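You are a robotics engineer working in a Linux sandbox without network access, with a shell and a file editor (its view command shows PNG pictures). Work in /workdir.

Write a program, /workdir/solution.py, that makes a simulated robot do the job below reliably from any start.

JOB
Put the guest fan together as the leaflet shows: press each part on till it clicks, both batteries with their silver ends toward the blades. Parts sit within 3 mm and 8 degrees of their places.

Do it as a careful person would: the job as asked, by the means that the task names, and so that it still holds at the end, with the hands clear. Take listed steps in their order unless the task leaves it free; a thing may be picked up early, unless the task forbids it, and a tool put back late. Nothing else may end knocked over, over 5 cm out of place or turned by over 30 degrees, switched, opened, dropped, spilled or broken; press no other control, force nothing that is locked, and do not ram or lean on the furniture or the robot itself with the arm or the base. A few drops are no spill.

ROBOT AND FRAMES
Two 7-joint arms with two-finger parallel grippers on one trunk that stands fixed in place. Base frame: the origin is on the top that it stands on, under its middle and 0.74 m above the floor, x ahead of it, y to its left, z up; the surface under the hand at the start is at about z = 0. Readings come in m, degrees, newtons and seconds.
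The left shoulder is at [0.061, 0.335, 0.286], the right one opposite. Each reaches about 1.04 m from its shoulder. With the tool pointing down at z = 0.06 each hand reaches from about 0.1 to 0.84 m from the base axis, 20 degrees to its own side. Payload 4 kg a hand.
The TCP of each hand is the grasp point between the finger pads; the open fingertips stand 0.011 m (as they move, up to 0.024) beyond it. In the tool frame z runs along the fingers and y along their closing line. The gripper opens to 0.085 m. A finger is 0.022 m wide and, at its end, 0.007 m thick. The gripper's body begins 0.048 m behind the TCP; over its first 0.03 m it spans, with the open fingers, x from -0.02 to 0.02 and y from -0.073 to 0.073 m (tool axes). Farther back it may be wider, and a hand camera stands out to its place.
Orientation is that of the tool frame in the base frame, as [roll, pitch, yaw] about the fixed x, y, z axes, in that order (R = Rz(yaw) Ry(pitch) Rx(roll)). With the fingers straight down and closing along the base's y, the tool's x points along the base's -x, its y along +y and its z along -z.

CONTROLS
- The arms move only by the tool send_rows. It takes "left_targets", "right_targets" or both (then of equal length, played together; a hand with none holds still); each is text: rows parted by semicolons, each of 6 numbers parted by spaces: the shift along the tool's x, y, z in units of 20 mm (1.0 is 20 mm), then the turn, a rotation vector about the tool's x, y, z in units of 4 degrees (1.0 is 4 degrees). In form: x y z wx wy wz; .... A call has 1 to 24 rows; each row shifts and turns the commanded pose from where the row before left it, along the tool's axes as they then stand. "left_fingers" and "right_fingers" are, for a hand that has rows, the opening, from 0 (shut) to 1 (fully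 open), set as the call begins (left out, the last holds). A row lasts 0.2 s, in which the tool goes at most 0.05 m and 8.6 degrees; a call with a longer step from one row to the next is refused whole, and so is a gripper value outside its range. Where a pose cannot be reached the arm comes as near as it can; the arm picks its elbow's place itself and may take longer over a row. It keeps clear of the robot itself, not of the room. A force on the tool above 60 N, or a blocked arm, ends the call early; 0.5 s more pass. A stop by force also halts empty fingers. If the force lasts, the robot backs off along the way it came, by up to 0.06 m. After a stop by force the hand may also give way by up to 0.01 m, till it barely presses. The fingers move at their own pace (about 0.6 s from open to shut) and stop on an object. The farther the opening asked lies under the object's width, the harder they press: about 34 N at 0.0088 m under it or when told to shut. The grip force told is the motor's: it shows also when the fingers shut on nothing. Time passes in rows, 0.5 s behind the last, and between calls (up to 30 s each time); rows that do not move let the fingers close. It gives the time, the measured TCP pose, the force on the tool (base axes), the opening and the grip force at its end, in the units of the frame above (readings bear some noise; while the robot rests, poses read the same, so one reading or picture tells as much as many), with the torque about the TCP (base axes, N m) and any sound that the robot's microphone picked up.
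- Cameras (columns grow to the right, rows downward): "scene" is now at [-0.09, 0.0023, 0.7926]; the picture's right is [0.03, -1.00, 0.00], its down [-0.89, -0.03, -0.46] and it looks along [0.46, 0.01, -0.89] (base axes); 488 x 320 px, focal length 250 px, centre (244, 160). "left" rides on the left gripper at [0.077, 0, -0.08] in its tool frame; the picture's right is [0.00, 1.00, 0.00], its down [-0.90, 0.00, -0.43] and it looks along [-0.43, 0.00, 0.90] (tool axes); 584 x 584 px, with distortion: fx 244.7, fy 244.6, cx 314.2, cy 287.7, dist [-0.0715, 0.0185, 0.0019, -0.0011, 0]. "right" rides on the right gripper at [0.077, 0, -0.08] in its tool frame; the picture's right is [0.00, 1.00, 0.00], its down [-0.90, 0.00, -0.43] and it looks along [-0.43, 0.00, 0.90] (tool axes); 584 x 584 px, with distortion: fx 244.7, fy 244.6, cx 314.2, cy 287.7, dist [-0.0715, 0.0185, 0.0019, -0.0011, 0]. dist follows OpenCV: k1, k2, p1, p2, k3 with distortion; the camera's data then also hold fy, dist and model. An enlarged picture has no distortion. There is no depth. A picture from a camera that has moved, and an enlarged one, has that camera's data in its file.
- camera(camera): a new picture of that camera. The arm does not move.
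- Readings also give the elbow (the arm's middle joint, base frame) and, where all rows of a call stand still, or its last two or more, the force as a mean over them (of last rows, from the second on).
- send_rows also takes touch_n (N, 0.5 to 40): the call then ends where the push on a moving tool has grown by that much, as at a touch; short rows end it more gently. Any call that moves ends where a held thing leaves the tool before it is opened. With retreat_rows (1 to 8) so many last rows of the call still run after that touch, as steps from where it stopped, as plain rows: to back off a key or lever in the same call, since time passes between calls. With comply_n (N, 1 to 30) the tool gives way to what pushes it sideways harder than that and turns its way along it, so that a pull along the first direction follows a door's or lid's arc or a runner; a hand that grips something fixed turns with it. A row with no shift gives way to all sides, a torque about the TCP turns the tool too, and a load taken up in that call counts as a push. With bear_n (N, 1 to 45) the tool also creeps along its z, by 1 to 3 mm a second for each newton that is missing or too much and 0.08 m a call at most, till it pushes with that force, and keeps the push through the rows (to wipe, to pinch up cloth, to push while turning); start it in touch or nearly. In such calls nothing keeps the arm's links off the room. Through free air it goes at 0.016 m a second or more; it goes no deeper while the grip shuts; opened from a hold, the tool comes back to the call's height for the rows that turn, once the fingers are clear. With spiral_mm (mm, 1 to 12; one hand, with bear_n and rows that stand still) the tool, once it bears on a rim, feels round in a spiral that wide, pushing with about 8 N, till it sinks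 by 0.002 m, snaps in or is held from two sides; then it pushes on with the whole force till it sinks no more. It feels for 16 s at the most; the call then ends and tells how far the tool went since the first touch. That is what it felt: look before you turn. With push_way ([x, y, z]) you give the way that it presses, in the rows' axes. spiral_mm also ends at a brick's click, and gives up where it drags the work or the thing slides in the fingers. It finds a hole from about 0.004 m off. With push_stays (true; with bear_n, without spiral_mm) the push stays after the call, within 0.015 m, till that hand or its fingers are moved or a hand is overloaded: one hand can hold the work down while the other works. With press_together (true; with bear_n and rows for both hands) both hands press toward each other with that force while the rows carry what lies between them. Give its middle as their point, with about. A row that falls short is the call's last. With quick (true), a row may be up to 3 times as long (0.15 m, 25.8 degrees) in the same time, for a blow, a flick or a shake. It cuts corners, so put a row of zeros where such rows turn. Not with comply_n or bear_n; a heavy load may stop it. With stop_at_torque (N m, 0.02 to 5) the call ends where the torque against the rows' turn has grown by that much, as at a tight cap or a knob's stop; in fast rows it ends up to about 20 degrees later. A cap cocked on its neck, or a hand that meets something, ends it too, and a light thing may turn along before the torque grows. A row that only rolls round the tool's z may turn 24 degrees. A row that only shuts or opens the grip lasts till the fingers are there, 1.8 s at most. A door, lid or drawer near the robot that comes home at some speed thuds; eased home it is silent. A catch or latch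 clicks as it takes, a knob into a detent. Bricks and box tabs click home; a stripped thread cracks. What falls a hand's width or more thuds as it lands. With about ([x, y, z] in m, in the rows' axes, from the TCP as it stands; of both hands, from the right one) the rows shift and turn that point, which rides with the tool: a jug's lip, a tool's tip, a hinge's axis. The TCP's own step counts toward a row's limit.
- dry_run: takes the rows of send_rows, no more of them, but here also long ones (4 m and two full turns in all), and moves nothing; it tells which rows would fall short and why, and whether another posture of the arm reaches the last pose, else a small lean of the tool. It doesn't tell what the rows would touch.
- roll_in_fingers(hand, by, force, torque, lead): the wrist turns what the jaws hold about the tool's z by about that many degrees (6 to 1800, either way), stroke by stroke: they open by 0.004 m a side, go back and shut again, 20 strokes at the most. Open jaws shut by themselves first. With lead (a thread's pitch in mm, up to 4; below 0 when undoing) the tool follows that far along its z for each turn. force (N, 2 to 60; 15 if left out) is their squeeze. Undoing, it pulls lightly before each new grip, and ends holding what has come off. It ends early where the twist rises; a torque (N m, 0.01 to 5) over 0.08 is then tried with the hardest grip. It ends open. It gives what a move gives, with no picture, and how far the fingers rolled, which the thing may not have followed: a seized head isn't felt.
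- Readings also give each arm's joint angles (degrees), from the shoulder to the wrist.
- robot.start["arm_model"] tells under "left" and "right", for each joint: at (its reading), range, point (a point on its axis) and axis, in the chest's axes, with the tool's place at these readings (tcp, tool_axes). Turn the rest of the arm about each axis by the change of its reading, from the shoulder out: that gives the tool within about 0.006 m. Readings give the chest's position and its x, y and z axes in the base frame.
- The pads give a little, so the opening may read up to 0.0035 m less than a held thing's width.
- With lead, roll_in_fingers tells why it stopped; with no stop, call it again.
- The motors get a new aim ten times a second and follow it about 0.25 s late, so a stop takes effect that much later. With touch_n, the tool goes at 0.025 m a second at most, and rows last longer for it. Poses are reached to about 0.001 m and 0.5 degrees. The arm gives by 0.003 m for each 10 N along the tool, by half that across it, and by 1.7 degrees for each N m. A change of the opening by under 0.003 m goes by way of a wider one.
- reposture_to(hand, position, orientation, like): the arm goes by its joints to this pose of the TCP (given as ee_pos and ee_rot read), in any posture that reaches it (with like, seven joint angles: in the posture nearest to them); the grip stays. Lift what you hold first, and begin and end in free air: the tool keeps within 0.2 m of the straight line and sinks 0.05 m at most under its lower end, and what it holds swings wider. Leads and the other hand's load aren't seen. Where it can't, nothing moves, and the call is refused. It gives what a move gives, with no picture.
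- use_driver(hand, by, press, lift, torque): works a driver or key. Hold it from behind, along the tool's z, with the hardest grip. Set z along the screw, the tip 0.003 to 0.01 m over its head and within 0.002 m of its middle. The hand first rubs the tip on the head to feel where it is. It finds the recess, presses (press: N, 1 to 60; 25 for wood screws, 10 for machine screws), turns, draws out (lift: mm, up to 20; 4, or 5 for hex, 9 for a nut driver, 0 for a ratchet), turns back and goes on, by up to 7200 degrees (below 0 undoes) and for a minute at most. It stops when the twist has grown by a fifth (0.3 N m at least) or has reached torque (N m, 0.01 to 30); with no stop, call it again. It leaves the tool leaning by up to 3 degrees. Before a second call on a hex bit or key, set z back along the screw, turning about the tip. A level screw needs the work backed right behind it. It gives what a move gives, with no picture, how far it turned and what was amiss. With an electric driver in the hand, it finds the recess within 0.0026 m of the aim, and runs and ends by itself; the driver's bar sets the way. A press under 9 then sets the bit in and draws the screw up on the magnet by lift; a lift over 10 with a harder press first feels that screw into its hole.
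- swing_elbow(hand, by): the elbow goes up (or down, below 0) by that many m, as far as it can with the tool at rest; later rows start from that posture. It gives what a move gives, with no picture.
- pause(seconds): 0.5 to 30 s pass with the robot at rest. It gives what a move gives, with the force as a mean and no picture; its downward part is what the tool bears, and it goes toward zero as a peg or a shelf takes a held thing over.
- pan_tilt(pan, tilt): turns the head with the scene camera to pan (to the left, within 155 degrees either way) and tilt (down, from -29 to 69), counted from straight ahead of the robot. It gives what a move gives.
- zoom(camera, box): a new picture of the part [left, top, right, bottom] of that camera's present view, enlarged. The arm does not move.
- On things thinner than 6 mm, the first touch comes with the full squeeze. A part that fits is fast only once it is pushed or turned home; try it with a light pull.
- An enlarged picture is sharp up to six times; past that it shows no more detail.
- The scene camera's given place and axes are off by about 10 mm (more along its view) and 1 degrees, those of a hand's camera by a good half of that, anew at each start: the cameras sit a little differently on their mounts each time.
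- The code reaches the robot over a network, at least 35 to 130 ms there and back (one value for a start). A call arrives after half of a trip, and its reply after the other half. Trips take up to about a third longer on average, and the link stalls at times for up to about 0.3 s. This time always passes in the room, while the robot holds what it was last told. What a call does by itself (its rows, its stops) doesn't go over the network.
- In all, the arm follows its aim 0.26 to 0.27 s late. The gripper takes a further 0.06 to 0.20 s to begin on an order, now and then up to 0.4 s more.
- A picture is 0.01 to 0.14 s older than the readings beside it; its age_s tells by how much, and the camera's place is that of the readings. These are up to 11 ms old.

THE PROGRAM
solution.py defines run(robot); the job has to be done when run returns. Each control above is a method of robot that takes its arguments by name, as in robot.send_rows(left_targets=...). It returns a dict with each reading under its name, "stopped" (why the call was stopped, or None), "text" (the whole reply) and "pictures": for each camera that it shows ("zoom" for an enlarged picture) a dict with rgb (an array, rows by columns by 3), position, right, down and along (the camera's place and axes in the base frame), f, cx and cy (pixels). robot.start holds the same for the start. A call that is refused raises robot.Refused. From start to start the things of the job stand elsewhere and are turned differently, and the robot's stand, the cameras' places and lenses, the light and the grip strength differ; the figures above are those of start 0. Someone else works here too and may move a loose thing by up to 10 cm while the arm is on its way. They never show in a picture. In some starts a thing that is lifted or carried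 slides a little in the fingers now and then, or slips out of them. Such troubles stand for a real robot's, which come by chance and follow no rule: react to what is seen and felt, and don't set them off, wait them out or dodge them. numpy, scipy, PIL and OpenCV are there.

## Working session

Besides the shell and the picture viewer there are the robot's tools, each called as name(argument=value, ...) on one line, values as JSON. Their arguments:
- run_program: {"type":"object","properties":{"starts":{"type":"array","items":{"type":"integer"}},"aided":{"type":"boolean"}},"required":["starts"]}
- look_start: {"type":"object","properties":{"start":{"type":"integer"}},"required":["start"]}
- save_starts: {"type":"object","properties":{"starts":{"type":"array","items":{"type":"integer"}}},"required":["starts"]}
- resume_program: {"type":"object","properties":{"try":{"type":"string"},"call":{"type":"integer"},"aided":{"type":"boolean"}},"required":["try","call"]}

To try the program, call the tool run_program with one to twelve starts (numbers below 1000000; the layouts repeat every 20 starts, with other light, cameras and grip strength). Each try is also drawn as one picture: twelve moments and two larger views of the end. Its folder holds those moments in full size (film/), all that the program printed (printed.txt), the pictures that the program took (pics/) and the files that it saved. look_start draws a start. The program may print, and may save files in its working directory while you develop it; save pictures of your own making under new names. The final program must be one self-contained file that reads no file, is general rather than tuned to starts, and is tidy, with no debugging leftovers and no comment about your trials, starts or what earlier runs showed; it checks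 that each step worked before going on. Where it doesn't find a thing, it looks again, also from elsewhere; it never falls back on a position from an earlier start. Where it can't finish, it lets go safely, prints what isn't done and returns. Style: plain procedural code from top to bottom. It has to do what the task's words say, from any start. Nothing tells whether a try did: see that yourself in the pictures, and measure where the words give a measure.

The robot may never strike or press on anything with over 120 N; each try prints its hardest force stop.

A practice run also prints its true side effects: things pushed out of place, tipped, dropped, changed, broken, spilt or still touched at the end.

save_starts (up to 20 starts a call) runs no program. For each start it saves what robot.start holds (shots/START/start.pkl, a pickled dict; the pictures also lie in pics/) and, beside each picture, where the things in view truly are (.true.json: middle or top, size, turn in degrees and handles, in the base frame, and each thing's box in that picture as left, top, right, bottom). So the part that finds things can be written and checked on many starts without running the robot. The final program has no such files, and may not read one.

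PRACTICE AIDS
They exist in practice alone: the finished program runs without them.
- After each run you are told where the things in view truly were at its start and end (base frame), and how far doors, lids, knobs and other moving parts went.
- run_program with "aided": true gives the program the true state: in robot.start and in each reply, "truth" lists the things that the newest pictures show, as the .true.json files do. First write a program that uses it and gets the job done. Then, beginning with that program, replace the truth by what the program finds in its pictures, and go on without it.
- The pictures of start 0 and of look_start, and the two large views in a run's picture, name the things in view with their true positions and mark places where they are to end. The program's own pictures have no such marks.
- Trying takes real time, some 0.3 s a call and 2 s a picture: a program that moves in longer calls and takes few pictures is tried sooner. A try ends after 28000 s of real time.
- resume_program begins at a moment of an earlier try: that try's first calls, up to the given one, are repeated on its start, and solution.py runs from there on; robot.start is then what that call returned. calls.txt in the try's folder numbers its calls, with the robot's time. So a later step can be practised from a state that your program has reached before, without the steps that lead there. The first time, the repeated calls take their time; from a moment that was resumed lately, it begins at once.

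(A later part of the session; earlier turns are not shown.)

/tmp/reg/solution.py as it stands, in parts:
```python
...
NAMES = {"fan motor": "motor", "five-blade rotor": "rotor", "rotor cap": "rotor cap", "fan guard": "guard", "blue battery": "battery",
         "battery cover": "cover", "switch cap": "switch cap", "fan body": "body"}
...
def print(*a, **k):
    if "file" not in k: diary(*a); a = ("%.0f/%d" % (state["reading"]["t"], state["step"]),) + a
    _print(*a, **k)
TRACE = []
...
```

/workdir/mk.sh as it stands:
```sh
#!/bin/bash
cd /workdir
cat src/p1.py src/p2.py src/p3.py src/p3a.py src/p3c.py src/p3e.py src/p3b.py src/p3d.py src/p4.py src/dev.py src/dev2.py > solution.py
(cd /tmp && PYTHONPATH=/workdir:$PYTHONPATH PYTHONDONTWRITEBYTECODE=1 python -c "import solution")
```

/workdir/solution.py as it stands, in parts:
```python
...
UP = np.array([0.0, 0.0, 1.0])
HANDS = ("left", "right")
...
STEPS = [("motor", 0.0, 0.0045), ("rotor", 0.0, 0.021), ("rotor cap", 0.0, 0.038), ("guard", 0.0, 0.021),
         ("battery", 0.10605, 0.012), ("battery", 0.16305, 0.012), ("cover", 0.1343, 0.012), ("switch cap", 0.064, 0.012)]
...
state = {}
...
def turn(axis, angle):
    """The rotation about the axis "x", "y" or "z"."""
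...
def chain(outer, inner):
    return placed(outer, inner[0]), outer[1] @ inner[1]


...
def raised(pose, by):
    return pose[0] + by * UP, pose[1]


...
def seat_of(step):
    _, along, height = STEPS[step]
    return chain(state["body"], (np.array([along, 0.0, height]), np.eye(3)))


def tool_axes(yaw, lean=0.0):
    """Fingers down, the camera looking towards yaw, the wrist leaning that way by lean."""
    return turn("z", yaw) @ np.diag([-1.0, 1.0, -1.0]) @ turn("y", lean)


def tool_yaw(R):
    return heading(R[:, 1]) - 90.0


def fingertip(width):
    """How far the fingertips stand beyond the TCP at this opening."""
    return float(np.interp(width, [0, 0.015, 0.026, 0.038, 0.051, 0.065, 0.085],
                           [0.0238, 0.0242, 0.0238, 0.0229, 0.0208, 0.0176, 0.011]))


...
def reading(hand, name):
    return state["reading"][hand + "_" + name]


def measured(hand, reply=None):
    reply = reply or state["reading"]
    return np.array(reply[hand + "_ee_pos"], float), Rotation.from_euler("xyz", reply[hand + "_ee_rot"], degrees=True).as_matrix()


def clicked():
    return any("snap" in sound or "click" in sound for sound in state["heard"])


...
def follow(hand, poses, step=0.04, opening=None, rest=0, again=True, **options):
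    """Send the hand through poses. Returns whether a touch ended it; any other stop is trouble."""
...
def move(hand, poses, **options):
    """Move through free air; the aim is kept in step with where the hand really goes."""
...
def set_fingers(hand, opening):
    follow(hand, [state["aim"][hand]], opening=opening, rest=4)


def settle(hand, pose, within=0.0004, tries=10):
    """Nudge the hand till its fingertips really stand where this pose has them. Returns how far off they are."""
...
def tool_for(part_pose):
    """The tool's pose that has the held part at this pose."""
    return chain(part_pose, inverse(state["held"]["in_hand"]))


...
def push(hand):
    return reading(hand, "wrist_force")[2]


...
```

```bash
cd /workdir; cat > src/x16.py <<'EOF'

_call16 = call
def call(control, **a):
    r = _call16(control, **a)
    for l in r["text"].splitlines():
        if l.startswith("heard"): print(l, "F", round(max(r[h + "_wrist_force"][2] for h in HANDS), 1))
    return r
def zs(hand):
    call("camera", camera=hand)
    return [(NAMES[t["name"]][:7], t["centre"][2], t["tilt"], round(t["yaw"])) for t in state["truth"] if t["name"] in NAMES and np.linalg.norm(np.array(t["centre"][:2]) - state["body"][0][:2]) < 0.08 and NAMES[t["name"]] in ("body", "motor", "rotor", "rotor cap")]
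_fit16 = fit_part
def fit_part(step, careful):
    _fit16(step, careful)
    if step >= LAST and clicked(): state["step"] = 9
def pull(hand, by=0.008):
    here = state["aim"][hand]
    follow(hand, [raised(measured(hand), by)], step=0.002, rest=3)
    print("pulled", by, round(push(hand), 2), zs(hand))
    return here
def shove(hand, force, above_seat):
    out = []
    for _ in range(40):
        out.append("%.1f:%.0f" % (above_seat() * 1e3, push(hand)))
        if push(hand) > force or above_seat() < -0.004: break
        follow(hand, [raised(state["aim"][hand], -0.001)], rest=1)
    print("shove", " ".join(out), zs(hand))
EOF
cat > /tmp/xa.py <<'EOF'
LAST = 1
_press16 = press
def press(hand, force, above_seat):
    r = _press16(hand, force, above_seat)
    print("pressed", STEPS[state["step"]][0], " ".join(TRACE), zs(hand))
    if r and state["step"] == 1:
        here = state["aim"][hand]
        shove(hand, 35, above_seat)
        follow(hand, [here], step=0.002)
        pull(hand, 0.008)
        pull(hand, 0.014)
        follow(hand, [raised(here, 0.008)], step=0.002, touch_n=3)
        shove(hand, 25, above_seat)
        follow(hand, [here], step=0.002)
        pull(hand, 0.008)
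        follow(hand, [here], step=0.001, touch_n=3)
    return r
EOF
./mk.sh; cat src/x16.py /tmp/xa.py >> solution.py; python -c "import ast;ast.parse(open('solution.py').read())"
```

```text
(no output)
```

run_program(starts=[149,151,154], aided=true)

```text
start 149: the program ran to its end; ended at 311 s after 229 calls; force stops 0; side effects: none; picture: runs/048_start149/film.png
truly, at the start (base frame, m): fan body middle [0.388, 0.141, 0.013], turned -87.0 degrees; fan motor middle [0.246, 0.193, 0.015], turned 83.0 degrees; five-blade rotor middle [0.28, 0.432, 0.016], turned -25.0 degrees; rotor cap middle [0.298, 0.259, 0.006], turned 172.0 degrees; fan guard middle [0.413, 0.417, 0.021], turned -92.0 degrees; blue battery middle [0.253, 0.077, 0.007], turned 144.0 degrees; blue battery middle [0.28, -0.301, 0.012], turned 161.0 degrees; battery cover middle [0.232, -0.17, 0.014], turned -91.0 degrees; switch cap middle [0.362, -0.146, 0.011], turned 111.0 degrees; fan head tray middle [0.348, 0.409, 0.006], turned -92.0 degrees; guest fan leaflet middle [0.634, 0.129, 0.133], turned -88.0 degrees; fan handle tray middle [0.34, -0.186, 0.006], turned -75.0 degrees
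truly, at the end (base frame, m): fan body middle [0.389, 0.145, 0.013], turned -87.0 degrees; fan motor middle [0.384, 0.217, 0.02], turned 162.0 degrees; five-blade rotor middle [0.383, 0.215, 0.033], turned -110.0 degrees; rotor cap middle [0.298, 0.259, 0.006], turned 172.0 degrees; fan guard middle [0.413, 0.417, 0.021], turned -92.0 degrees; blue battery middle [0.253, 0.077, 0.007], turned 144.0 degrees; blue battery middle [0.28, -0.301, 0.012], turned 161.0 degrees; battery cover middle [0.232, -0.17, 0.014], turned -91.0 degrees; switch cap middle [0.362, -0.146, 0.011], turned 111.0 degrees
127/0 heard: snap F 3.2
129/0 pressed motor 0.3:0,-0,3 -0.4:0,-0,3* -0.4:-1,-1,4* -0.4:3,1,7* [('body', 0.013, 0, -87), ('motor', 0.019, 0, 162)]
164/1 Trying again: stopped in row 5 (left hand): the held thing left the tool; the commanded pose is now the measured one
244/1 heard: snap, pop F 2.6
246/1 pressed rotor 0.2:-0,-0,3* 0.1:-1,-1,5* 0.1:-1,0,8* [('body', 0.013, 0, -87), ('motor', 0.019, 0, 162), ('rotor', 0.032, 0, -110)]
262/1 shove 0.1:8 0.1:10 0.1:10 -0.0:13 -0.1:18 -0.1:20 -0.1:19 -0.1:22 -0.3:25 -0.4:30 -0.4:29 -0.4:32 -0.5:34 -1.3:35 -1.7:34 -2.3:39 [('body', 0.013, 0, -87), ('motor', 0.018, 1, 161), ('rotor', 0.032, 1, -111)]
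266/1 pulled 0.008 -0.6 [('body', 0.013, 0, -87), ('motor', 0.027, 1, 161), ('rotor', 0.04, 1, -111)]
269/1 pulled 0.014 -1.8 [('body', 0.013, 0, -87), ('motor', 0.041, 1, 161), ('rotor', 0.055, 1, -111)]
291/1 shove 5.0:-1 3.8:-1 2.9:0 1.3:-0 0.5:1 0.5:-0 -0.7:0 -1.0:2 -1.9:3 -2.0:5 -2.1:8 -2.1:8 -2.1:11 -2.3:13 -2.3:15 -2.3:17 -2.4:20 -2.4:22 -2.4:26 [('body', 0.013, 0, -87), ('motor', 0.018, 1, 161), ('rotor', 0.032, 1, -111)]
295/1 pulled 0.008 0.1 [('body', 0.013, 0, -87), ('motor', 0.026, 1, 161), ('rotor', 0.04, 1, -111)]
311/10 The fan is put together.

start 151: the program ran to its end; ended at 243 s after 182 calls; force stops 0; side effects: none; picture: runs/048_start151/film.png
truly, at the start (base frame, m): fan body middle [0.329, 0.083, 0.013], turned 179.0 degrees; fan motor middle [0.526, 0.184, 0.015], turned -133.0 degrees; five-blade rotor middle [0.303, 0.432, 0.016], turned -90.0 degrees; rotor cap middle [0.197, 0.354, 0.006], turned 26.0 degrees; fan guard middle [0.449, 0.439, 0.021], turned 56.0 degrees; blue battery middle [0.502, -0.031, 0.007], turned 11.0 degrees; blue battery middle [0.285, -0.263, 0.012], turned -58.0 degrees; battery cover middle [0.283, -0.143, 0.014], turned 115.0 degrees; switch cap middle [0.19, -0.081, 0.006], turned -43.0 degrees; fan head tray middle [0.371, 0.395, 0.006], turned -90.0 degrees; fan handle tray middle [0.347, -0.188, 0.006], turned -87.0 degrees; guest fan leaflet middle [0.662, 0.171, 0.133], turned -91.0 degrees
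truly, at the end (base frame, m): fan body middle [0.324, 0.083, 0.013], turned 179.0 degrees; fan motor middle [0.397, 0.082, 0.02], turned -178.0 degrees; five-blade rotor middle [0.396, 0.079, 0.033], turned -100.0 degrees; rotor cap middle [0.197, 0.354, 0.006], turned 26.0 degrees; fan guard middle [0.449, 0.439, 0.021], turned 56.0 degrees; blue battery middle [0.502, -0.031, 0.007], turned 11.0 degrees; blue battery middle [0.285, -0.263, 0.012], turned -58.0 degrees; battery cover middle [0.283, -0.143, 0.014], turned 115.0 degrees; switch cap middle [0.19, -0.081, 0.006], turned -43.0 degrees
125/0 heard: snap F 2.9
127/0 pressed motor -0.3:1,0,3* -0.3:1,1,4* -0.3:1,1,7* [('body', 0.013, 0, 179), ('motor', 0.019, 0, -178)]
175/1 heard: snap, pop F 3.6
178/1 pressed rotor 1.2:0,1,3 0.1:0,-0,4* 0.1:1,-1,4* 0.0:1,-1,8* [('body', 0.013, 0, 179), ('motor', 0.019, 0, -178), ('rotor', 0.032, 0, -99)]
194/1 shove 0.0:8 0.0:9 0.0:11 -0.1:12 -0.1:15 -0.1:18 -0.2:20 -0.2:22 -0.2:24 -0.3:26 -0.3:28 -0.5:29 -1.3:30 -2.2:31 -2.4:31 -2.7:33 -2.7:36 [('body', 0.013, 0, 179), ('motor', 0.018, 1, 180), ('rotor', 0.032, 1, -102)]
199/1 pulled 0.008 0.1 [('body', 0.013, 0, 179), ('motor', 0.027, 1, 180), ('rotor', 0.041, 1, -102)]
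202/1 pulled 0.014 0.0 [('body', 0.013, 0, 179), ('motor', 0.043, 1, 180), ('rotor', 0.056, 1, -102)]
224/1 shove 4.7:-0 3.8:-1 2.4:-1 1.3:-1 0.2:0 -0.9:-0 -0.8:-1 -1.2:1 -2.2:3 -2.2:4 -2.3:7 -2.3:8 -2.4:12 -2.4:13 -2.5:15 -2.5:18 -2.5:20 -2.6:22 -2.5:22 -2.6:27 [('body', 0.013, 0, 179), ('motor', 0.018, 1, 180), ('rotor', 0.032, 1, -102)]
228/1 pulled 0.008 -0.4 [('body', 0.013, 0, 179), ('motor', 0.028, 1, 180), ('rotor', 0.041, 1, -102)]
243/10 The fan is put together.

start 154: the program ran to its end; ended at 248 s after 182 calls; force stops 0; side effects: none; picture: runs/048_start154/film.png
truly, at the start (base frame, m): fan body middle [0.385, -0.005, 0.013], turned -52.0 degrees; fan motor middle [0.365, 0.355, 0.02], turned -70.0 degrees; five-blade rotor middle [0.278, 0.309, 0.016], turned -83.0 degrees; rotor cap middle [0.221, 0.012, 0.006], turned 65.0 degrees; fan guard middle [0.401, 0.245, 0.021], turned 95.0 degrees; blue battery middle [0.228, -0.299, 0.012], turned 17.0 degrees; blue battery middle [0.201, -0.049, 0.007], turned -136.0 degrees; battery cover middle [0.368, -0.415, 0.014], turned 124.0 degrees; switch cap middle [0.393, -0.301, 0.011], turned -35.0 degrees; fan head tray middle [0.35, 0.28, 0.006], turned -83.0 degrees; guest fan leaflet middle [0.652, -0.02, 0.133], turned -94.0 degrees; fan handle tray middle [0.331, -0.342, 0.006], turned -111.0 degrees
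truly, at the end (base frame, m): fan body middle [0.385, -0.004, 0.013], turned -51.0 degrees; fan motor middle [0.34, 0.052, 0.02], turned -122.0 degrees; five-blade rotor middle [0.338, 0.05, 0.033], turned -120.0 degrees; rotor cap middle [0.221, 0.012, 0.006], turned 65.0 degrees; fan guard middle [0.401, 0.245, 0.021], turned 95.0 degrees; blue battery middle [0.228, -0.299, 0.012], turned 17.0 degrees; blue battery middle [0.201, -0.049, 0.007], turned -136.0 degrees; battery cover middle [0.368, -0.415, 0.014], turned 124.0 degrees
130/0 heard: snap F 3.0
131/0 pressed motor -0.7:1,-0,3* -0.7:-1,-0,6* [('body', 0.013, 0, -52), ('motor', 0.019, 0, -122)]
182/1 heard: snap, pop F 2.6
184/1 pressed rotor -0.0:-0,-1,3* -0.1:2,-1,4* -0.2:2,-1,9* [('body', 0.013, 0, -52), ('motor', 0.019, 1, -122), ('rotor', 0.032, 1, -120)]
200/1 shove -0.2:9 -0.2:11 -0.3:12 -0.3:12 -0.3:14 -0.4:16 -0.4:18 -0.4:20 -0.5:22 -0.6:25 -0.6:26 -0.7:27 -1.1:28 -2.0:31 -2.0:32 -2.1:32 -2.1:35 [('body', 0.013, 0, -52), ('motor', 0.019, 2, -122), ('rotor', 0.032, 3, -120)]
205/1 pulled 0.008 -0.4 [('body', 0.013, 0, -51), ('motor', 0.027, 3, -122), ('rotor', 0.04, 3, -120)]
207/1 pulled 0.014 -1.4 [('body', 0.013, 0, -51), ('motor', 0.04, 3, -122), ('rotor', 0.054, 3, -120)]
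228/1 shove 3.9:-0 3.0:0 2.4:-0 1.3:-0 0.2:-0 -0.4:0 -1.2:3 -1.2:4 -1.4:6 -1.5:8 -1.6:11 -1.6:12 -1.7:12 -1.7:13 -1.7:16 -1.8:18 -1.8:20 -1.9:22 -1.9:24 -2.0:26 [('body', 0.013, 0, -51), ('motor', 0.019, 3, -122), ('rotor', 0.032, 3, -120)]
232/1 pulled 0.008 -0.3 [('body', 0.013, 0, -50), ('motor', 0.025, 3, -122), ('rotor', 0.038, 3, -120)]
248/10 The fan is put together.
```

```bash
cd /workdir; sed -n 1,135p src/p3.py
```

```text
# ---------------------------------------------------------------- shapes

def circle(radius, height, count=48):
    angles = np.arange(count) * 2 * np.pi / count
    return np.c_[radius * np.cos(angles), radius * np.sin(angles), np.full(count, float(height))]


def lathe(*profile, count=48):
    """The corners of a round solid with this outline of (radius, height)."""
    return np.concatenate([circle(radius, height, count) for radius, height in profile])


def slab(x0, x1, half_width, height, radius):
    """The corners of a level rectangle that is rounded by radius."""
    centres = [(x1 - radius, half_width - radius), (x0 + radius, half_width - radius),
               (x0 + radius, radius - half_width), (x1 - radius, radius - half_width)]
    return np.array([[x, y, height] + radius * towards(90 * i + angle)
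                     for i, (x, y) in enumerate(centres) for angle in (0, 22.5, 45, 67.5, 90)])


def along_edges(starts, ends, spacing):
    """Points along these edges, their directions and the number of each one's edge."""
    lengths = np.linalg.norm(ends - starts, axis=1)
    counts = np.maximum(1, np.round(lengths / spacing)).astype(int)
    edge = np.repeat(np.arange(len(starts)), counts)
    share = (np.arange(len(edge)) - np.repeat(np.cumsum(counts) - counts, counts) + 0.5) / counts[edge]
    return starts[edge] + share[:, None] * (ends - starts)[edge], ((ends - starts) / lengths[:, None])[edge], edge


def outline(*loops):
    """Points in m along closed lines given in mm."""
    return np.concatenate([along_edges(corners, np.roll(corners, -1, axis=0), 2.0)[0] for corners in loops]) / 1000


def shape(solids, lines=(), spacing=1.0):
    """The edges of convex solids and of closed lines drawn on them, all given in mm."""
    rows, planes = [], []
    for corners in solids:
        hull = ConvexHull(corners)
        planes.append(np.unique(hull.equations.round(6), axis=0) * [1, 1, 1, 0.001])
        face, side = np.nonzero(hull.neighbors > np.arange(len(hull.neighbors))[:, None])
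        one, other = hull.equations[face, :3], hull.equations[hull.neighbors[face, side], :3]
        bend = (one * other).sum(1)
        bent = bend < 0.99999
        points, ways, edge = along_edges(corners[hull.simplices[face, (side + 1) % 3]][bent],
                                         corners[hull.simplices[face, (side + 2) % 3]][bent], spacing)
        rows.append(np.c_[points / 1000, ways, one[bent][edge], other[bent][edge], bend[bent][edge] < 0.88])
    for corners in lines:
        points, ways, _ = along_edges(corners, np.roll(corners, -1, axis=0), spacing)
        facing = -1 if corners[0, 2] < 0 else 1
        rows.append(np.c_[points / 1000, ways, np.tile([0, 0, facing, 0, 0, facing, 1], (len(points), 1))])
    rows = np.concatenate(rows)
    return dict(points=rows[:, :3], ways=rows[:, 3:6], faces=rows[:, 6:12].reshape(-1, 2, 3), sharp=rows[:, 12] > 0, planes=planes)


def joined(*pieces):
    """One shape from pairs of a shape and the place of its foot."""
    whole = {key: np.concatenate([piece[key] for piece, _ in pieces]) for key in ("ways", "faces", "sharp")}
    whole["points"] = np.concatenate([piece["points"] + foot for piece, foot in pieces])
    whole["planes"] = [np.c_[planes[:, :3], planes[:, 3] - planes[:, :3] @ foot] for piece, foot in pieces for planes in piece["planes"]]
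    return whole


def rounded(radius, low, high, fillet):
    """The outline of a cylinder with rounded edges."""
    corner = [(radius - fillet + fillet * np.sin(a), fillet - fillet * np.cos(a)) for a in np.radians([0, 22.5, 45, 67.5, 90])]
    return [(r, low + h) for r, h in corner] + [(r, high - h) for r, h in corner]


def block(x0, x1, y0, y1, z0, z1):
    return np.array([[x, y, z] for x in (x0, x1) for y in (y0, y1) for z in (z0, z1)], float)


def bar(x, half_length, half_width, height):
    return np.array([[x + a * half_length, b * half_width, height] for a, b in ((-1, -1), (1, -1), (1, 1), (-1, 1))], float)


def lying(corners):
    """A round solid of a battery's thickness, laid along x."""
    return corners[:, [2, 1, 0]] + [0, 0, 7]


def blade(angle):
    half = [(11, 5.8), (31.4, 11.6), (35.5, 11.5), (40.3, 8), (43.3, 3.5), (44, 0.1)]
    corners = [(x, side * y, 5 + 0.255 * side * y - depth) for x, y in half for side in (1, -1) for depth in (0, 1.2)]
    return np.array(corners) @ turn("z", angle).T


def handle():
    layers = [(3, 0), (0.9, 0.9), (0, 3), (0, 9), (0.23, 10.15), (0.88, 11.12), (1.85, 11.77), (3, 12)]
    return np.concatenate([slab(45, 196.9 - inset, 14.7 - inset, height, 4 - inset) for inset, height in layers])


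def cross_mark(middle):
    arm = np.array([[3.55, -1.2, 0], [3.55, 1.2, 0], [1.2, 1.2, 0]])
    return np.concatenate([arm @ turn("z", angle).T for angle in (0, 90, 180, 270)]) + middle * 1000


COVER_SOLIDS = [block(-61.7, 61.7, -14.3, 14.3, 12.3, 17.1)] + [block(-61.85, 61.85, 11.5 * side, 14.45 * side, 0, 16.95) for side in (1, -1)]
SOCKET = [circle(4.3, -0.01, 24), circle(3.3, -0.01, 24)]
BAY_SOLIDS = [lathe((2.75, 12), (2.75, 17.5), (1.8, 18.7), count=16) + [64, 0, 0]] \
    + [block(x - 2.6, x + 2.6, -5, 5, 12, 23.5) for x in (77.55, 134.55, 191.55)] \
    + [block(x - 2.9, x + 2.9, 7.4 * side, 10.3 * side, 12, 19.7) for x in (88.9, 123.2, 145.9, 180.2) for side in (1, -1)]
SHAPES = {
    "motor": shape([lathe(*rounded(11.95, 0, 17.9, 1.1)), lathe((1.95, 17.9), (1.95, 28.3), (1, 30))], [circle(11, 18.1)], 0.8),
    "rotor": shape([lathe((12, 0), (12, 16.1), (11.35, 16.9)), lathe((2.9, 16.9), (2.9, 21), (1.6, 22))]
                   + [blade(angle) for angle in range(0, 360, 72)], spacing=1.5),
    "rotor cap": shape([lathe((10.5, 0), (10.5, 9.05), (8.5, 11.1))], SOCKET),
    "guard": shape([lathe((56, 0), (56, 13), (53.1, 16.1)), lathe((17.5, 16.1), (17.5, 31.4), (16.8, 32.5))], [circle(49, 16.3)], 2.5),
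    "battery": shape([lying(lathe((6.6, -23.7), (7, -23.3), (7, -10.2))), lying(lathe((7, -10.2), (7, 24.7), (6.5, 25.2))),
                      lying(lathe((2.55, -25.2), (2.55, -23.7), count=16))]),
    "cover": shape(COVER_SOLIDS, [bar(x, 0.8, 9, 17.7) for x in range(-12, 13, 4)], 1.2),
    "switch cap": shape([lathe((7, 0), (7, 10.1), (4.7, 12.1))], SOCKET, 0.7),
    "body": shape([lathe((52.05, 0), (52.05, 24.5), (51, 26.1)), handle()] + BAY_SOLIDS,
                  [circle(49, 26.3)] + [cross_mark(middle) for middle in CROSSES] + [bar(x, 3, 0.95, 12.3) for x in (123.8, 180.8)], 1.6),
}
COVER_FROM_AFAR = shape(COVER_SOLIDS, spacing=2.0)
TRAY_SHAPE = shape([], [slab(-140, 140, 120, 10, 12), slab(-132, 132, 112, 8, 8)], 5.0)
LEAFLET_CORNERS = np.array([[np.tan(np.radians(LEAFLET_LEAN)) * z, y, z] for y, z in
                            ((-LEAFLET_HALF_WIDTH, 0), (LEAFLET_HALF_WIDTH, 0), (LEAFLET_HALF_WIDTH, LEAFLET_TOP), (-LEAFLET_HALF_WIDTH, LEAFLET_TOP))])
LEAFLET_SHAPE = shape([], [LEAFLET_CORNERS * 1000], 5.0)
# Points along the upper edges of each thing, for keeping the fingers and what they hold off it.
FOOTPRINTS = {
    "motor": outline(circle(12, 18), circle(2, 30, 4)),
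    "rotor": outline(circle(44, 8), circle(28, 8), circle(12, 17), circle(3, 22, 4)),
    "rotor cap": outline(circle(10.5, 11)),
    "guard": outline(circle(56, 14), circle(51, 16), circle(34, 16), circle(17.5, 32.5)),
    "battery": outline(slab(-25, 25, 7, 10, 1), bar(0, 25, 2, 14)),
    "cover": outline(slab(-62, 62, 14.5, 18, 1), bar(0, 55, 5, 18)),
    "switch cap": outline(circle(7, 12)),
    "body": np.r_[outline(circle(52, 26), circle(49, 26), circle(31, 1), circle(13, 1), slab(52, 197, 14.5, 12, 1)),
                  np.concatenate([solid[solid[:, 2] > 12] for solid in BAY_SOLIDS]) / 1000],
    "tray": outline(slab(-140, 140, 120, 12, 1), slab(-135, 135, 115, 12, 1)),
```

```bash
cd /workdir; for f in runs/04[0-5]_*/diary.txt; do awk -v f=$f '/heard.*pop/{p=p" POP@"$2} /^[0-9]+ 1 pressed/{r=$0} /^[0-9]+ 1 held/{h=$0} END{print substr(f,6,13), p, "|", substr(r,index(r,"True")+4,70), "|", substr(h,index(h,"T["),40)}' $f; done | cut -c1-190 | head -70
```

```text
040_start148/  |  right 0.0:-0,0,3* -0.1:1,-1,3* 0.0:2,-1,4* 0.0:2,-1,7* | T[ 0.4  0.6 -0.1] yaw-71 tilt0 w24.0
040_start149/  POP@1 |  left 1.8:-0,-1,7* | T[ 0.7 -0.6  0.3] yaw-71 tilt0 w23.4
040_start151/  POP@1 |  left -0.1:1,0,5* -0.2:1,0,8* | T[1.5 0.  0.2] yaw-143 tilt0 w23.6
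040_start153/  |  right 0.4:1,-0,2* 0.3:0,-1,2* 0.3:2,-1,5* 0.4:2,-2,7* | T[-0.1  0.1 -0.6] yaw1 tilt0 w24.1
040_start154/  POP@1 |  right 1.1:1,-0,3 0.1:-0,-0,3* 0.1:0,-1,8* | T[-1.3  1.2  0.1] yaw-143 tilt0 w23.3
040_start155/  POP@1 |  right 0.7:-0,0,2 -0.1:0,-1,1* -0.4:1,1,4* -0.4:2,-0,6* | T[1.4 0.3 0.8] yaw-142 tilt0 w23.6
040_start156/  |  right 0.5:1,-1,3* 0.5:1,-1,5* 0.5:2,-1,6* | T[ 0.6 -0.7  0.1] yaw73 tilt0 w24.1
040_start158/  POP@1 |  right -0.4:1,-0,2* -0.4:0,-0,4* -0.4:1,-0,6* -0.5:2,-1,8* | T[ 1.  -0.5 -0.2] yaw73 tilt0 w23.9
040_start159/  |  left -0.0:1,-0,3* -0.0:-2,-1,4* -0.0:-1,-0,7* | T[-0.5 -0.5 -0.3] yaw73 tilt0 w23.4
040_start160/  POP@1 |  right -0.1:-0,0,3* -0.2:-0,0,4* -0.2:-0,-1,8* | T[-1.1 -0.9 -0.3] yaw-143 tilt0 w24.0
040_start163/  POP@1 |  right -0.1:2,1,4* -0.1:0,-2,7* | T[-0.9  0.9  0.1] yaw73 tilt0 w24.0
040_start172/  POP@1 |  right 0.3:0,-0,6* 0.2:2,-1,8* | T[-0.5 -0.3  1. ] yaw-143 tilt0 w23.5
041_start161/  POP@1 |  right 1.3:1,-1,4* 1.3:-0,-2,7* | T[1.4 0.3 2. ] yaw71 tilt1 w23.6
041_start162/  POP@1 |  right 0.0:-0,-0,4* 0.0:-0,-0,7* | T[ 1.4 -1.2  0.1] yaw0 tilt1 w24.2
041_start164/  |  right 0.1:1,-0,3* 0.1:1,-1,6* 0.1:1,-2,7* | T[ 2.4 -0.8  0.5] yaw-72 tilt1 w23.8
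041_start165/  |  right 0.1:0,-1,3* 0.1:1,0,5* 0.1:1,-1,7* | T[-1.6 -1.2  0.2] yaw145 tilt1 w24.0
041_start166/  |  right -0.1:-1,1,5* -0.1:-1,1,8* | T[-0.3 -1.1  0.7] yaw145 tilt1 w24.1
041_start167/  POP@1 |  right -0.2:1,0,4* -0.2:1,-1,5* -0.4:-0,-1,6* | T[-1.3  0.3  0.3] yaw73 tilt1 w24.3
041_start168/  |  right 0.1:0,-0,3* 0.1:0,-1,5* 0.1:0,-1,7* | T[-1.5 -0.7  0.9] yaw1 tilt1 w23.4
041_start169/  POP@1 |  left 0.1:-1,-0,4* -0.0:-0,-1,6* -0.0:-1,0,8* | T[-0.2 -0.8  0.2] yaw-71 tilt0 w23.7
041_start170/  POP@1 |  right 0.1:1,0,2* 0.0:0,-0,4* 0.0:1,0,7* | T[-1.2 -0.2  0.4] yaw-71 tilt0 w24.1
041_start171/  POP@1 |  left -0.0:-0,-0,3* -0.0:0,0,5* -0.1:1,-1,6* | T[-0.5  0.7  1.2] yaw145 tilt1 w23.8
042_start124/  |  | 
042_start161/  |  | 
042_start164/  |  | 
042_start165/  |  | 
043_start153/  |  | 
043_start155/  |  | 
043_start161/  |  | 
043_start166/  |  | 
043_start168/  |  | 
043_start170/  |  | 
045_start200/  POP@7 |  right 0.7:-0,-0,2 -0.0:-0,-0,3* 0.0:0,-2,5* 0.0:0,-1,8* | T[-0.6  0.7  0.5] yaw-143 tilt0 w24.2
045_start201/  |  right 1.9:-1,-0,7* | T[1.8 0.4 2.7] yaw71 tilt0 w23.7
045_start202/  POP@1 POP@7 |  right 3.4:-0,-0,2* 3.3:-0,-0,3* 3.2:1,-1,6* | T[-0.5 -1.1  3.2] yaw-145 tilt0 w23.7
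045_start208/  |  | 
045_start209/  POP@1 |  left -0.2:0,-0,1* -0.3:-1,-1,2* -0.3:-1,1,5* -0.5:-0,0,10* | T[ 0.3 -1.1  1. ] yaw-71 tilt1 w23.7
```

```bash
cd /workdir; cat > /tmp/xa.py <<'EOF'
LAST = 2
_press16 = press
def press(hand, force, above_seat):
    kind = STEPS[state["step"]][0]
    if kind == "motor":
        r = _press16(hand, force, above_seat)
        print("pressed", kind, " ".join(TRACE), zs(hand))
        if r:
            here = pull(hand, 0.007)
            follow(hand, [here], step=0.001, touch_n=3)
        return r
    held, grip = state["held"], state["held"]["grip"]
    seat = seat_of(state["step"])
    follow(hand, [raised(state["aim"][hand], -above_seat() + 0.002)], step=0.001, touch_n=1.5)
    print("loose", kind, round(above_seat() * 1e3, 1), round(push(hand), 1), zs(hand))
    hold = state["aim"][hand]
    set_fingers(hand, grip["width"] + 0.008)
    state["held"] = None
    move(hand, [raised(hold, 0.02)], step=0.008)
    print("let go", zs(hand))
    opening = 0.008 if kind == "rotor" else 0.0
    R = tool_axes(tool_yaw(hold[1]))
    top = seat[0] + {"rotor": 0.0169, "rotor cap": 0.0111}[kind] * UP
    tool = (top + fingertip(opening) * UP, R)
    move(hand, [raised(tool, 0.012)], step=0.005, opening=opening, rest=4)
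    settle(hand, raised(tool, 0.012))
    r = _press16(hand, force, lambda: measured(hand)[0][2] - tool[0][2])
    print("pressed", kind, " ".join(TRACE), zs(hand))
    move(hand, [raised(tool, 0.012)], step=0.005)
    set_fingers(hand, grip["width"] + 0.012)
    state["held"] = held
    low = tool_for(chain(seat, (np.zeros(3), seat[1].T @ chain(hold, held["in_hand"])[1])))
    move(hand, [raised(low, 0.02)], step=0.005)
    move(hand, [low], step=0.005)
    settle(hand, low)
    set_fingers(hand, 0.0)
    here = pull(hand, 0.007)
    follow(hand, [here], step=0.001, touch_n=3)
    return r
EOF
./mk.sh; cat src/x16.py /tmp/xa.py >> solution.py; python -c "import ast;ast.parse(open('solution.py').read())"
```

```text
(no output)
```

run_program(starts=[149,151,154], aided=true)

```text
start 149: the program ran to its end; ended at 371 s after 277 calls; force stops 0; side effects: none; picture: runs/049_start149/film.png
truly, at the start (base frame, m): fan body middle [0.388, 0.141, 0.013], turned -87.0 degrees; fan motor middle [0.246, 0.193, 0.015], turned 83.0 degrees; five-blade rotor middle [0.28, 0.432, 0.016], turned -25.0 degrees; rotor cap middle [0.298, 0.259, 0.006], turned 172.0 degrees; fan guard middle [0.413, 0.417, 0.021], turned -92.0 degrees; blue battery middle [0.253, 0.077, 0.007], turned 144.0 degrees; blue battery middle [0.28, -0.301, 0.012], turned 161.0 degrees; battery cover middle [0.232, -0.17, 0.014], turned -91.0 degrees; switch cap middle [0.362, -0.146, 0.011], turned 111.0 degrees; fan head tray middle [0.348, 0.409, 0.006], turned -92.0 degrees; guest fan leaflet middle [0.634, 0.129, 0.133], turned -88.0 degrees; fan handle tray middle [0.34, -0.186, 0.006], turned -75.0 degrees
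truly, at the end (base frame, m): fan body middle [0.389, 0.141, 0.013], turned -87.0 degrees; fan motor middle [0.384, 0.213, 0.019], turned 158.0 degrees; five-blade rotor middle [0.384, 0.21, 0.032], turned -97.0 degrees; rotor cap middle [0.384, 0.213, 0.044], turned -154.0 degrees; fan guard middle [0.413, 0.417, 0.021], turned -92.0 degrees; blue battery middle [0.253, 0.077, 0.007], turned 144.0 degrees; blue battery middle [0.28, -0.301, 0.012], turned 161.0 degrees; battery cover middle [0.232, -0.17, 0.014], turned -91.0 degrees; switch cap middle [0.362, -0.146, 0.011], turned 111.0 degrees
104/0 Trying again: the motor is no longer where it was
184/0 heard: snap F 4.2
188/0 pressed motor -0.6:-0,-0,2 -0.8:0,-1,3 -1.5:0,0,4* -1.5:1,-0,5* -1.5:2,-0,5* -1.5:3,0,7* [('body', 0.013, 0, -86), ('motor', 0.019, 0, 158)]
190/0 pulled 0.007 -1.8 [('body', 0.019, 0, -86), ('motor', 0.025, 0, 158)]
243/1 loose rotor 1.6 0.6 [('body', 0.013, 0, -87), ('motor', 0.019, 0, 158), ('rotor', 0.034, 1, -97)]
246/1 let go [('body', 0.013, 0, -87), ('motor', 0.019, 0, 158), ('rotor', 0.033, 0, -97)]
257/1 heard: snap F 4.0
259/1 pressed rotor 0.5:-1,-1,4* 0.5:0,-1,5* 0.4:-1,-2,8* [('body', 0.013, 0, -87), ('motor', 0.019, 0, 158), ('rotor', 0.032, 0, -97)]
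272/1 pulled 0.007 -1.0 [('body', 0.02, 0, -87), ('motor', 0.026, 0, 158), ('rotor', 0.04, 0, -97)]
318/2 loose rotor cap 1.7 0.3 [('body', 0.013, 0, -87), ('motor', 0.019, 0, 158), ('rotor', 0.032, 0, -97), ('rotor c', 0.045, 0, -154)]
322/2 let go [('body', 0.013, 0, -87), ('motor', 0.019, 0, 158), ('rotor', 0.032, 0, -97), ('rotor c', 0.045, 0, -154)]
339/2 heard: snap F 8.8
339/2 pressed rotor cap 1.2:-0,1,4 1.1:-0,0,6 1.0:0,-0,8 0.4:1,0,9* [('body', 0.013, 0, -87), ('motor', 0.019, 0, 158), ('rotor', 0.032, 0, -97), ('rotor c', 0.044, 0, -154)]
357/2 pulled 0.007 -1.3 [('body', 0.018, 1, -87), ('motor', 0.024, 0, 158), ('rotor', 0.038, 0, -97), ('rotor c', 0.049, 0, -154)]
371/10 The fan is put together.

start 151: the program ran to its end; ended at 298 s after 215 calls; force stops 0; side effects: none; picture: runs/049_start151/film.png
truly, at the start (base frame, m): fan body middle [0.329, 0.083, 0.013], turned 179.0 degrees; fan motor middle [0.526, 0.184, 0.015], turned -133.0 degrees; five-blade rotor middle [0.303, 0.432, 0.016], turned -90.0 degrees; rotor cap middle [0.197, 0.354, 0.006], turned 26.0 degrees; fan guard middle [0.449, 0.439, 0.021], turned 56.0 degrees; blue battery middle [0.502, -0.031, 0.007], turned 11.0 degrees; blue battery middle [0.285, -0.263, 0.012], turned -58.0 degrees; battery cover middle [0.283, -0.143, 0.014], turned 115.0 degrees; switch cap middle [0.19, -0.081, 0.006], turned -43.0 degrees; fan head tray middle [0.371, 0.395, 0.006], turned -90.0 degrees; fan handle tray middle [0.347, -0.188, 0.006], turned -87.0 degrees; guest fan leaflet middle [0.662, 0.171, 0.133], turned -91.0 degrees
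truly, at the end (base frame, m): fan body middle [0.33, 0.083, 0.013], turned 179.0 degrees; fan motor middle [0.403, 0.082, 0.02], turned -179.0 degrees; five-blade rotor middle [0.403, 0.079, 0.033], turned -100.0 degrees; rotor cap middle [0.403, 0.082, 0.045], turned 56.0 degrees; fan guard middle [0.449, 0.439, 0.021], turned 56.0 degrees; blue battery middle [0.502, -0.031, 0.007], turned 11.0 degrees; blue battery middle [0.285, -0.263, 0.012], turned -58.0 degrees; battery cover middle [0.283, -0.143, 0.014], turned 115.0 degrees; switch cap middle [0.19, -0.081, 0.006], turned -43.0 degrees
131/0 heard: snap F 4.0
133/0 pressed motor 0.7:-1,0,2 -0.2:-0,0,4* -0.2:2,2,4* -0.2:-0,0,7* [('body', 0.013, 0, 179), ('motor', 0.019, 0, -179)]
136/0 pulled 0.007 -0.7 [('body', 0.02, 0, 179), ('motor', 0.027, 0, -179)]
183/1 loose rotor 2.6 -0.5 [('body', 0.013, 0, 179), ('motor', 0.019, 0, -178), ('rotor', 0.035, 0, -99)]
186/1 let go [('body', 0.013, 0, 179), ('motor', 0.019, 0, -178), ('rotor', 0.033, 0, -100)]
197/1 heard: snap F 7.0
197/1 pressed rotor 0.4:0,-1,7* [('body', 0.013, 0, 179), ('motor', 0.019, 0, -178), ('rotor', 0.032, 0, -100)]
212/1 pulled 0.007 -1.0 [('body', 0.02, 0, 179), ('motor', 0.026, 0, -178), ('rotor', 0.039, 0, -100)]
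260/2 loose rotor cap 1.9 0.1 [('body', 0.013, 0, 179), ('motor', 0.019, 0, -178), ('rotor', 0.032, 0, -100), ('rotor c', 0.046, 1, 56)]
264/2 let go [('body', 0.013, 0, 179), ('motor', 0.019, 0, -178), ('rotor', 0.032, 0, -100), ('rotor c', 0.045, 0, 56)]
272/2 heard: pop F 8.9
273/2 heard: snap F 7.9
273/2 pressed rotor cap 1.2:1,1,4 1.1:-0,2,6 1.0:1,3,7 0.9:1,2,9 0.0:0,1,8* [('body', 0.013, 0, 179), ('motor', 0.019, 1, -178), ('rotor', 0.032, 1, -99), ('rotor c', 0.044, 1, 56)]
284/2 pulled 0.007 -0.7 [('body', 0.013, 0, 179), ('motor', 0.026, 1, -178), ('rotor', 0.04, 1, -99), ('rotor c', 0.051, 1, 56)]
298/10 The fan is put together.

start 154: the program ran to its end; ended at 293 s after 220 calls; force stops 0; side effects: none; picture: runs/049_start154/film.png
truly, at the start (base frame, m): fan body middle [0.385, -0.005, 0.013], turned -52.0 degrees; fan motor middle [0.365, 0.355, 0.02], turned -70.0 degrees; five-blade rotor middle [0.278, 0.309, 0.016], turned -83.0 degrees; rotor cap middle [0.221, 0.012, 0.006], turned 65.0 degrees; fan guard middle [0.401, 0.245, 0.021], turned 95.0 degrees; blue battery middle [0.228, -0.299, 0.012], turned 17.0 degrees; blue battery middle [0.201, -0.049, 0.007], turned -136.0 degrees; battery cover middle [0.368, -0.415, 0.014], turned 124.0 degrees; switch cap middle [0.393, -0.301, 0.011], turned -35.0 degrees; fan head tray middle [0.35, 0.28, 0.006], turned -83.0 degrees; guest fan leaflet middle [0.652, -0.02, 0.133], turned -94.0 degrees; fan handle tray middle [0.331, -0.342, 0.006], turned -111.0 degrees
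truly, at the end (base frame, m): fan body middle [0.388, -0.004, 0.013], turned -52.0 degrees; fan motor middle [0.343, 0.053, 0.02], turned -124.0 degrees; five-blade rotor middle [0.342, 0.05, 0.033], turned -121.0 degrees; rotor cap middle [0.343, 0.053, 0.045], turned 63.0 degrees; fan guard middle [0.401, 0.245, 0.021], turned 95.0 degrees; blue battery middle [0.228, -0.299, 0.012], turned 17.0 degrees; blue battery middle [0.201, -0.049, 0.007], turned -136.0 degrees; battery cover middle [0.368, -0.415, 0.014], turned 124.0 degrees
137/0 heard: snap F 3.5
139/0 pressed motor 0.7:-1,0,3 -0.4:0,0,4* -0.4:-1,-0,5* -0.4:-2,-0,8* [('body', 0.013, 0, -52), ('motor', 0.019, 0, -122)]
141/0 pulled 0.007 -1.3 [('body', 0.019, 0, -52), ('motor', 0.025, 0, -122)]
192/1 loose rotor 1.4 0.0 [('body', 0.013, 0, -52), ('motor', 0.019, 0, -123), ('rotor', 0.033, 0, -120)]
195/1 let go [('body', 0.013, 0, -52), ('motor', 0.019, 0, -123), ('rotor', 0.033, 0, -120)]
207/1 heard: snap F 2.8
209/1 pressed rotor 0.6:0,-0,3* 0.5:-0,-2,5* 0.4:-1,-3,7* [('body', 0.013, 0, -53), ('motor', 0.019, 0, -123), ('rotor', 0.032, 0, -120)]
220/1 heard: pop F 2.0
222/1 pulled 0.007 0.0 [('body', 0.013, 0, -52), ('motor', 0.026, 1, -123), ('rotor', 0.04, 1, -120)]
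254/2 loose rotor cap 2.9 0.4 [('body', 0.013, 0, -52), ('motor', 0.02, 1, -124), ('rotor', 0.033, 1, -121), ('rotor c', 0.046, 1, 58)]
257/2 let go [('body', 0.013, 0, -52), ('motor', 0.02, 0, -124), ('rotor', 0.033, 0, -121), ('rotor c', 0.046, 0, 63)]
270/2 heard: snap F 10.6
270/2 pressed rotor cap 1.1:-1,1,4 1.0:0,1,6 0.9:-0,-0,7 0.7:-1,-0,10 0.7:0,-0,10 -0.1:0,-0,11* [('body', 0.013, 0, -52), ('motor', 0.019, 1, -124), ('rotor', 0.032, 1, -121), ('rotor c', 0.044, 1, 64)]
279/2 pulled 0.007 0.5 [('body', 0.013, 0, -52), ('motor', 0.025, 1, -124), ('rotor', 0.039, 1, -121), ('rotor c', 0.05, 1, 64)]
293/10 The fan is put together.
```

```bash
cd /workdir; grep -H "heard.*pop" runs/0*/diary.txt | awk -F'[: ]' '{print $3}' | sort | uniq -c; grep -l "^[0-9]* [2-7] heard.*pop" runs/0*/diary.txt | tr '\n' ' '
cat >> src/x16.py <<'EOF'
def moment(hand, P):
    F, T = np.array(reading(hand, "wrist_force")), np.array(reading(hand, "torque"))
    return T + np.cross(measured(hand)[0] - P, F)
def popped(): return any("pop" in s for s in state["heard"])
def lever(hand, P, way, n=25, by=0.0003):
    out = []
    for _ in range(n):
        follow(hand, [(state["aim"][hand][0] + by * way, state["aim"][hand][1])], rest=4)
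        out.append("%.1f,%.1f,%.0f:%.0f" % (*reading(hand, "wrist_force"), np.linalg.norm(moment(hand, P)[:2]) * 1e3))
        if popped(): break
    print("lever", " ".join(out))
EOF
cat > /tmp/xa.py <<'EOF'
LAST = 0
_press16 = press
def press(hand, force, above_seat):
    r = _press16(hand, force, above_seat)
    print("pressed", " ".join(TRACE), zs(hand))
    if r:
        here = state["aim"][hand]
        shove(hand, 14, above_seat)
        lever(hand, seat_of(0)[0], np.array([1.0, 0, 0]))
        if not popped():
            for k in range(12):
                p, R = state["aim"][hand]; P = seat_of(0)[0]; Q = turn("y", 0.7)
                follow(hand, [(P + Q @ (p - P), Q @ R)], rest=4)
                print("tilt", k, reading(hand, "wrist_force"), (moment(hand, P) * 1e3).round())
                if popped(): break
        follow(hand, [here], step=0.001)
        for up in (0, 0.005, 0.016, 0.04):
            state["heard"] = []
            if up:
                follow(hand, [raised(here, up)], step=0.003, rest=3)
                print("lifted", up, zs(hand))
                follow(hand, [raised(here, 0.005)], step=0.002, touch_n=3)
            shove(hand, 14, above_seat)
            if clicked(): break
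        state["heard"] = ["snap"]
    return r
EOF
./mk.sh; cat src/x16.py /tmp/xa.py >> solution.py; python -c "import ast;ast.parse(open('solution.py').read())"
```

```text
     51 1
      4 2
      2 7
runs/029_start103/diary.txt runs/038_start126/diary.txt runs/045_start200/diary.txt runs/045_start202/diary.txt runs/049_start151/diary.txt 
```

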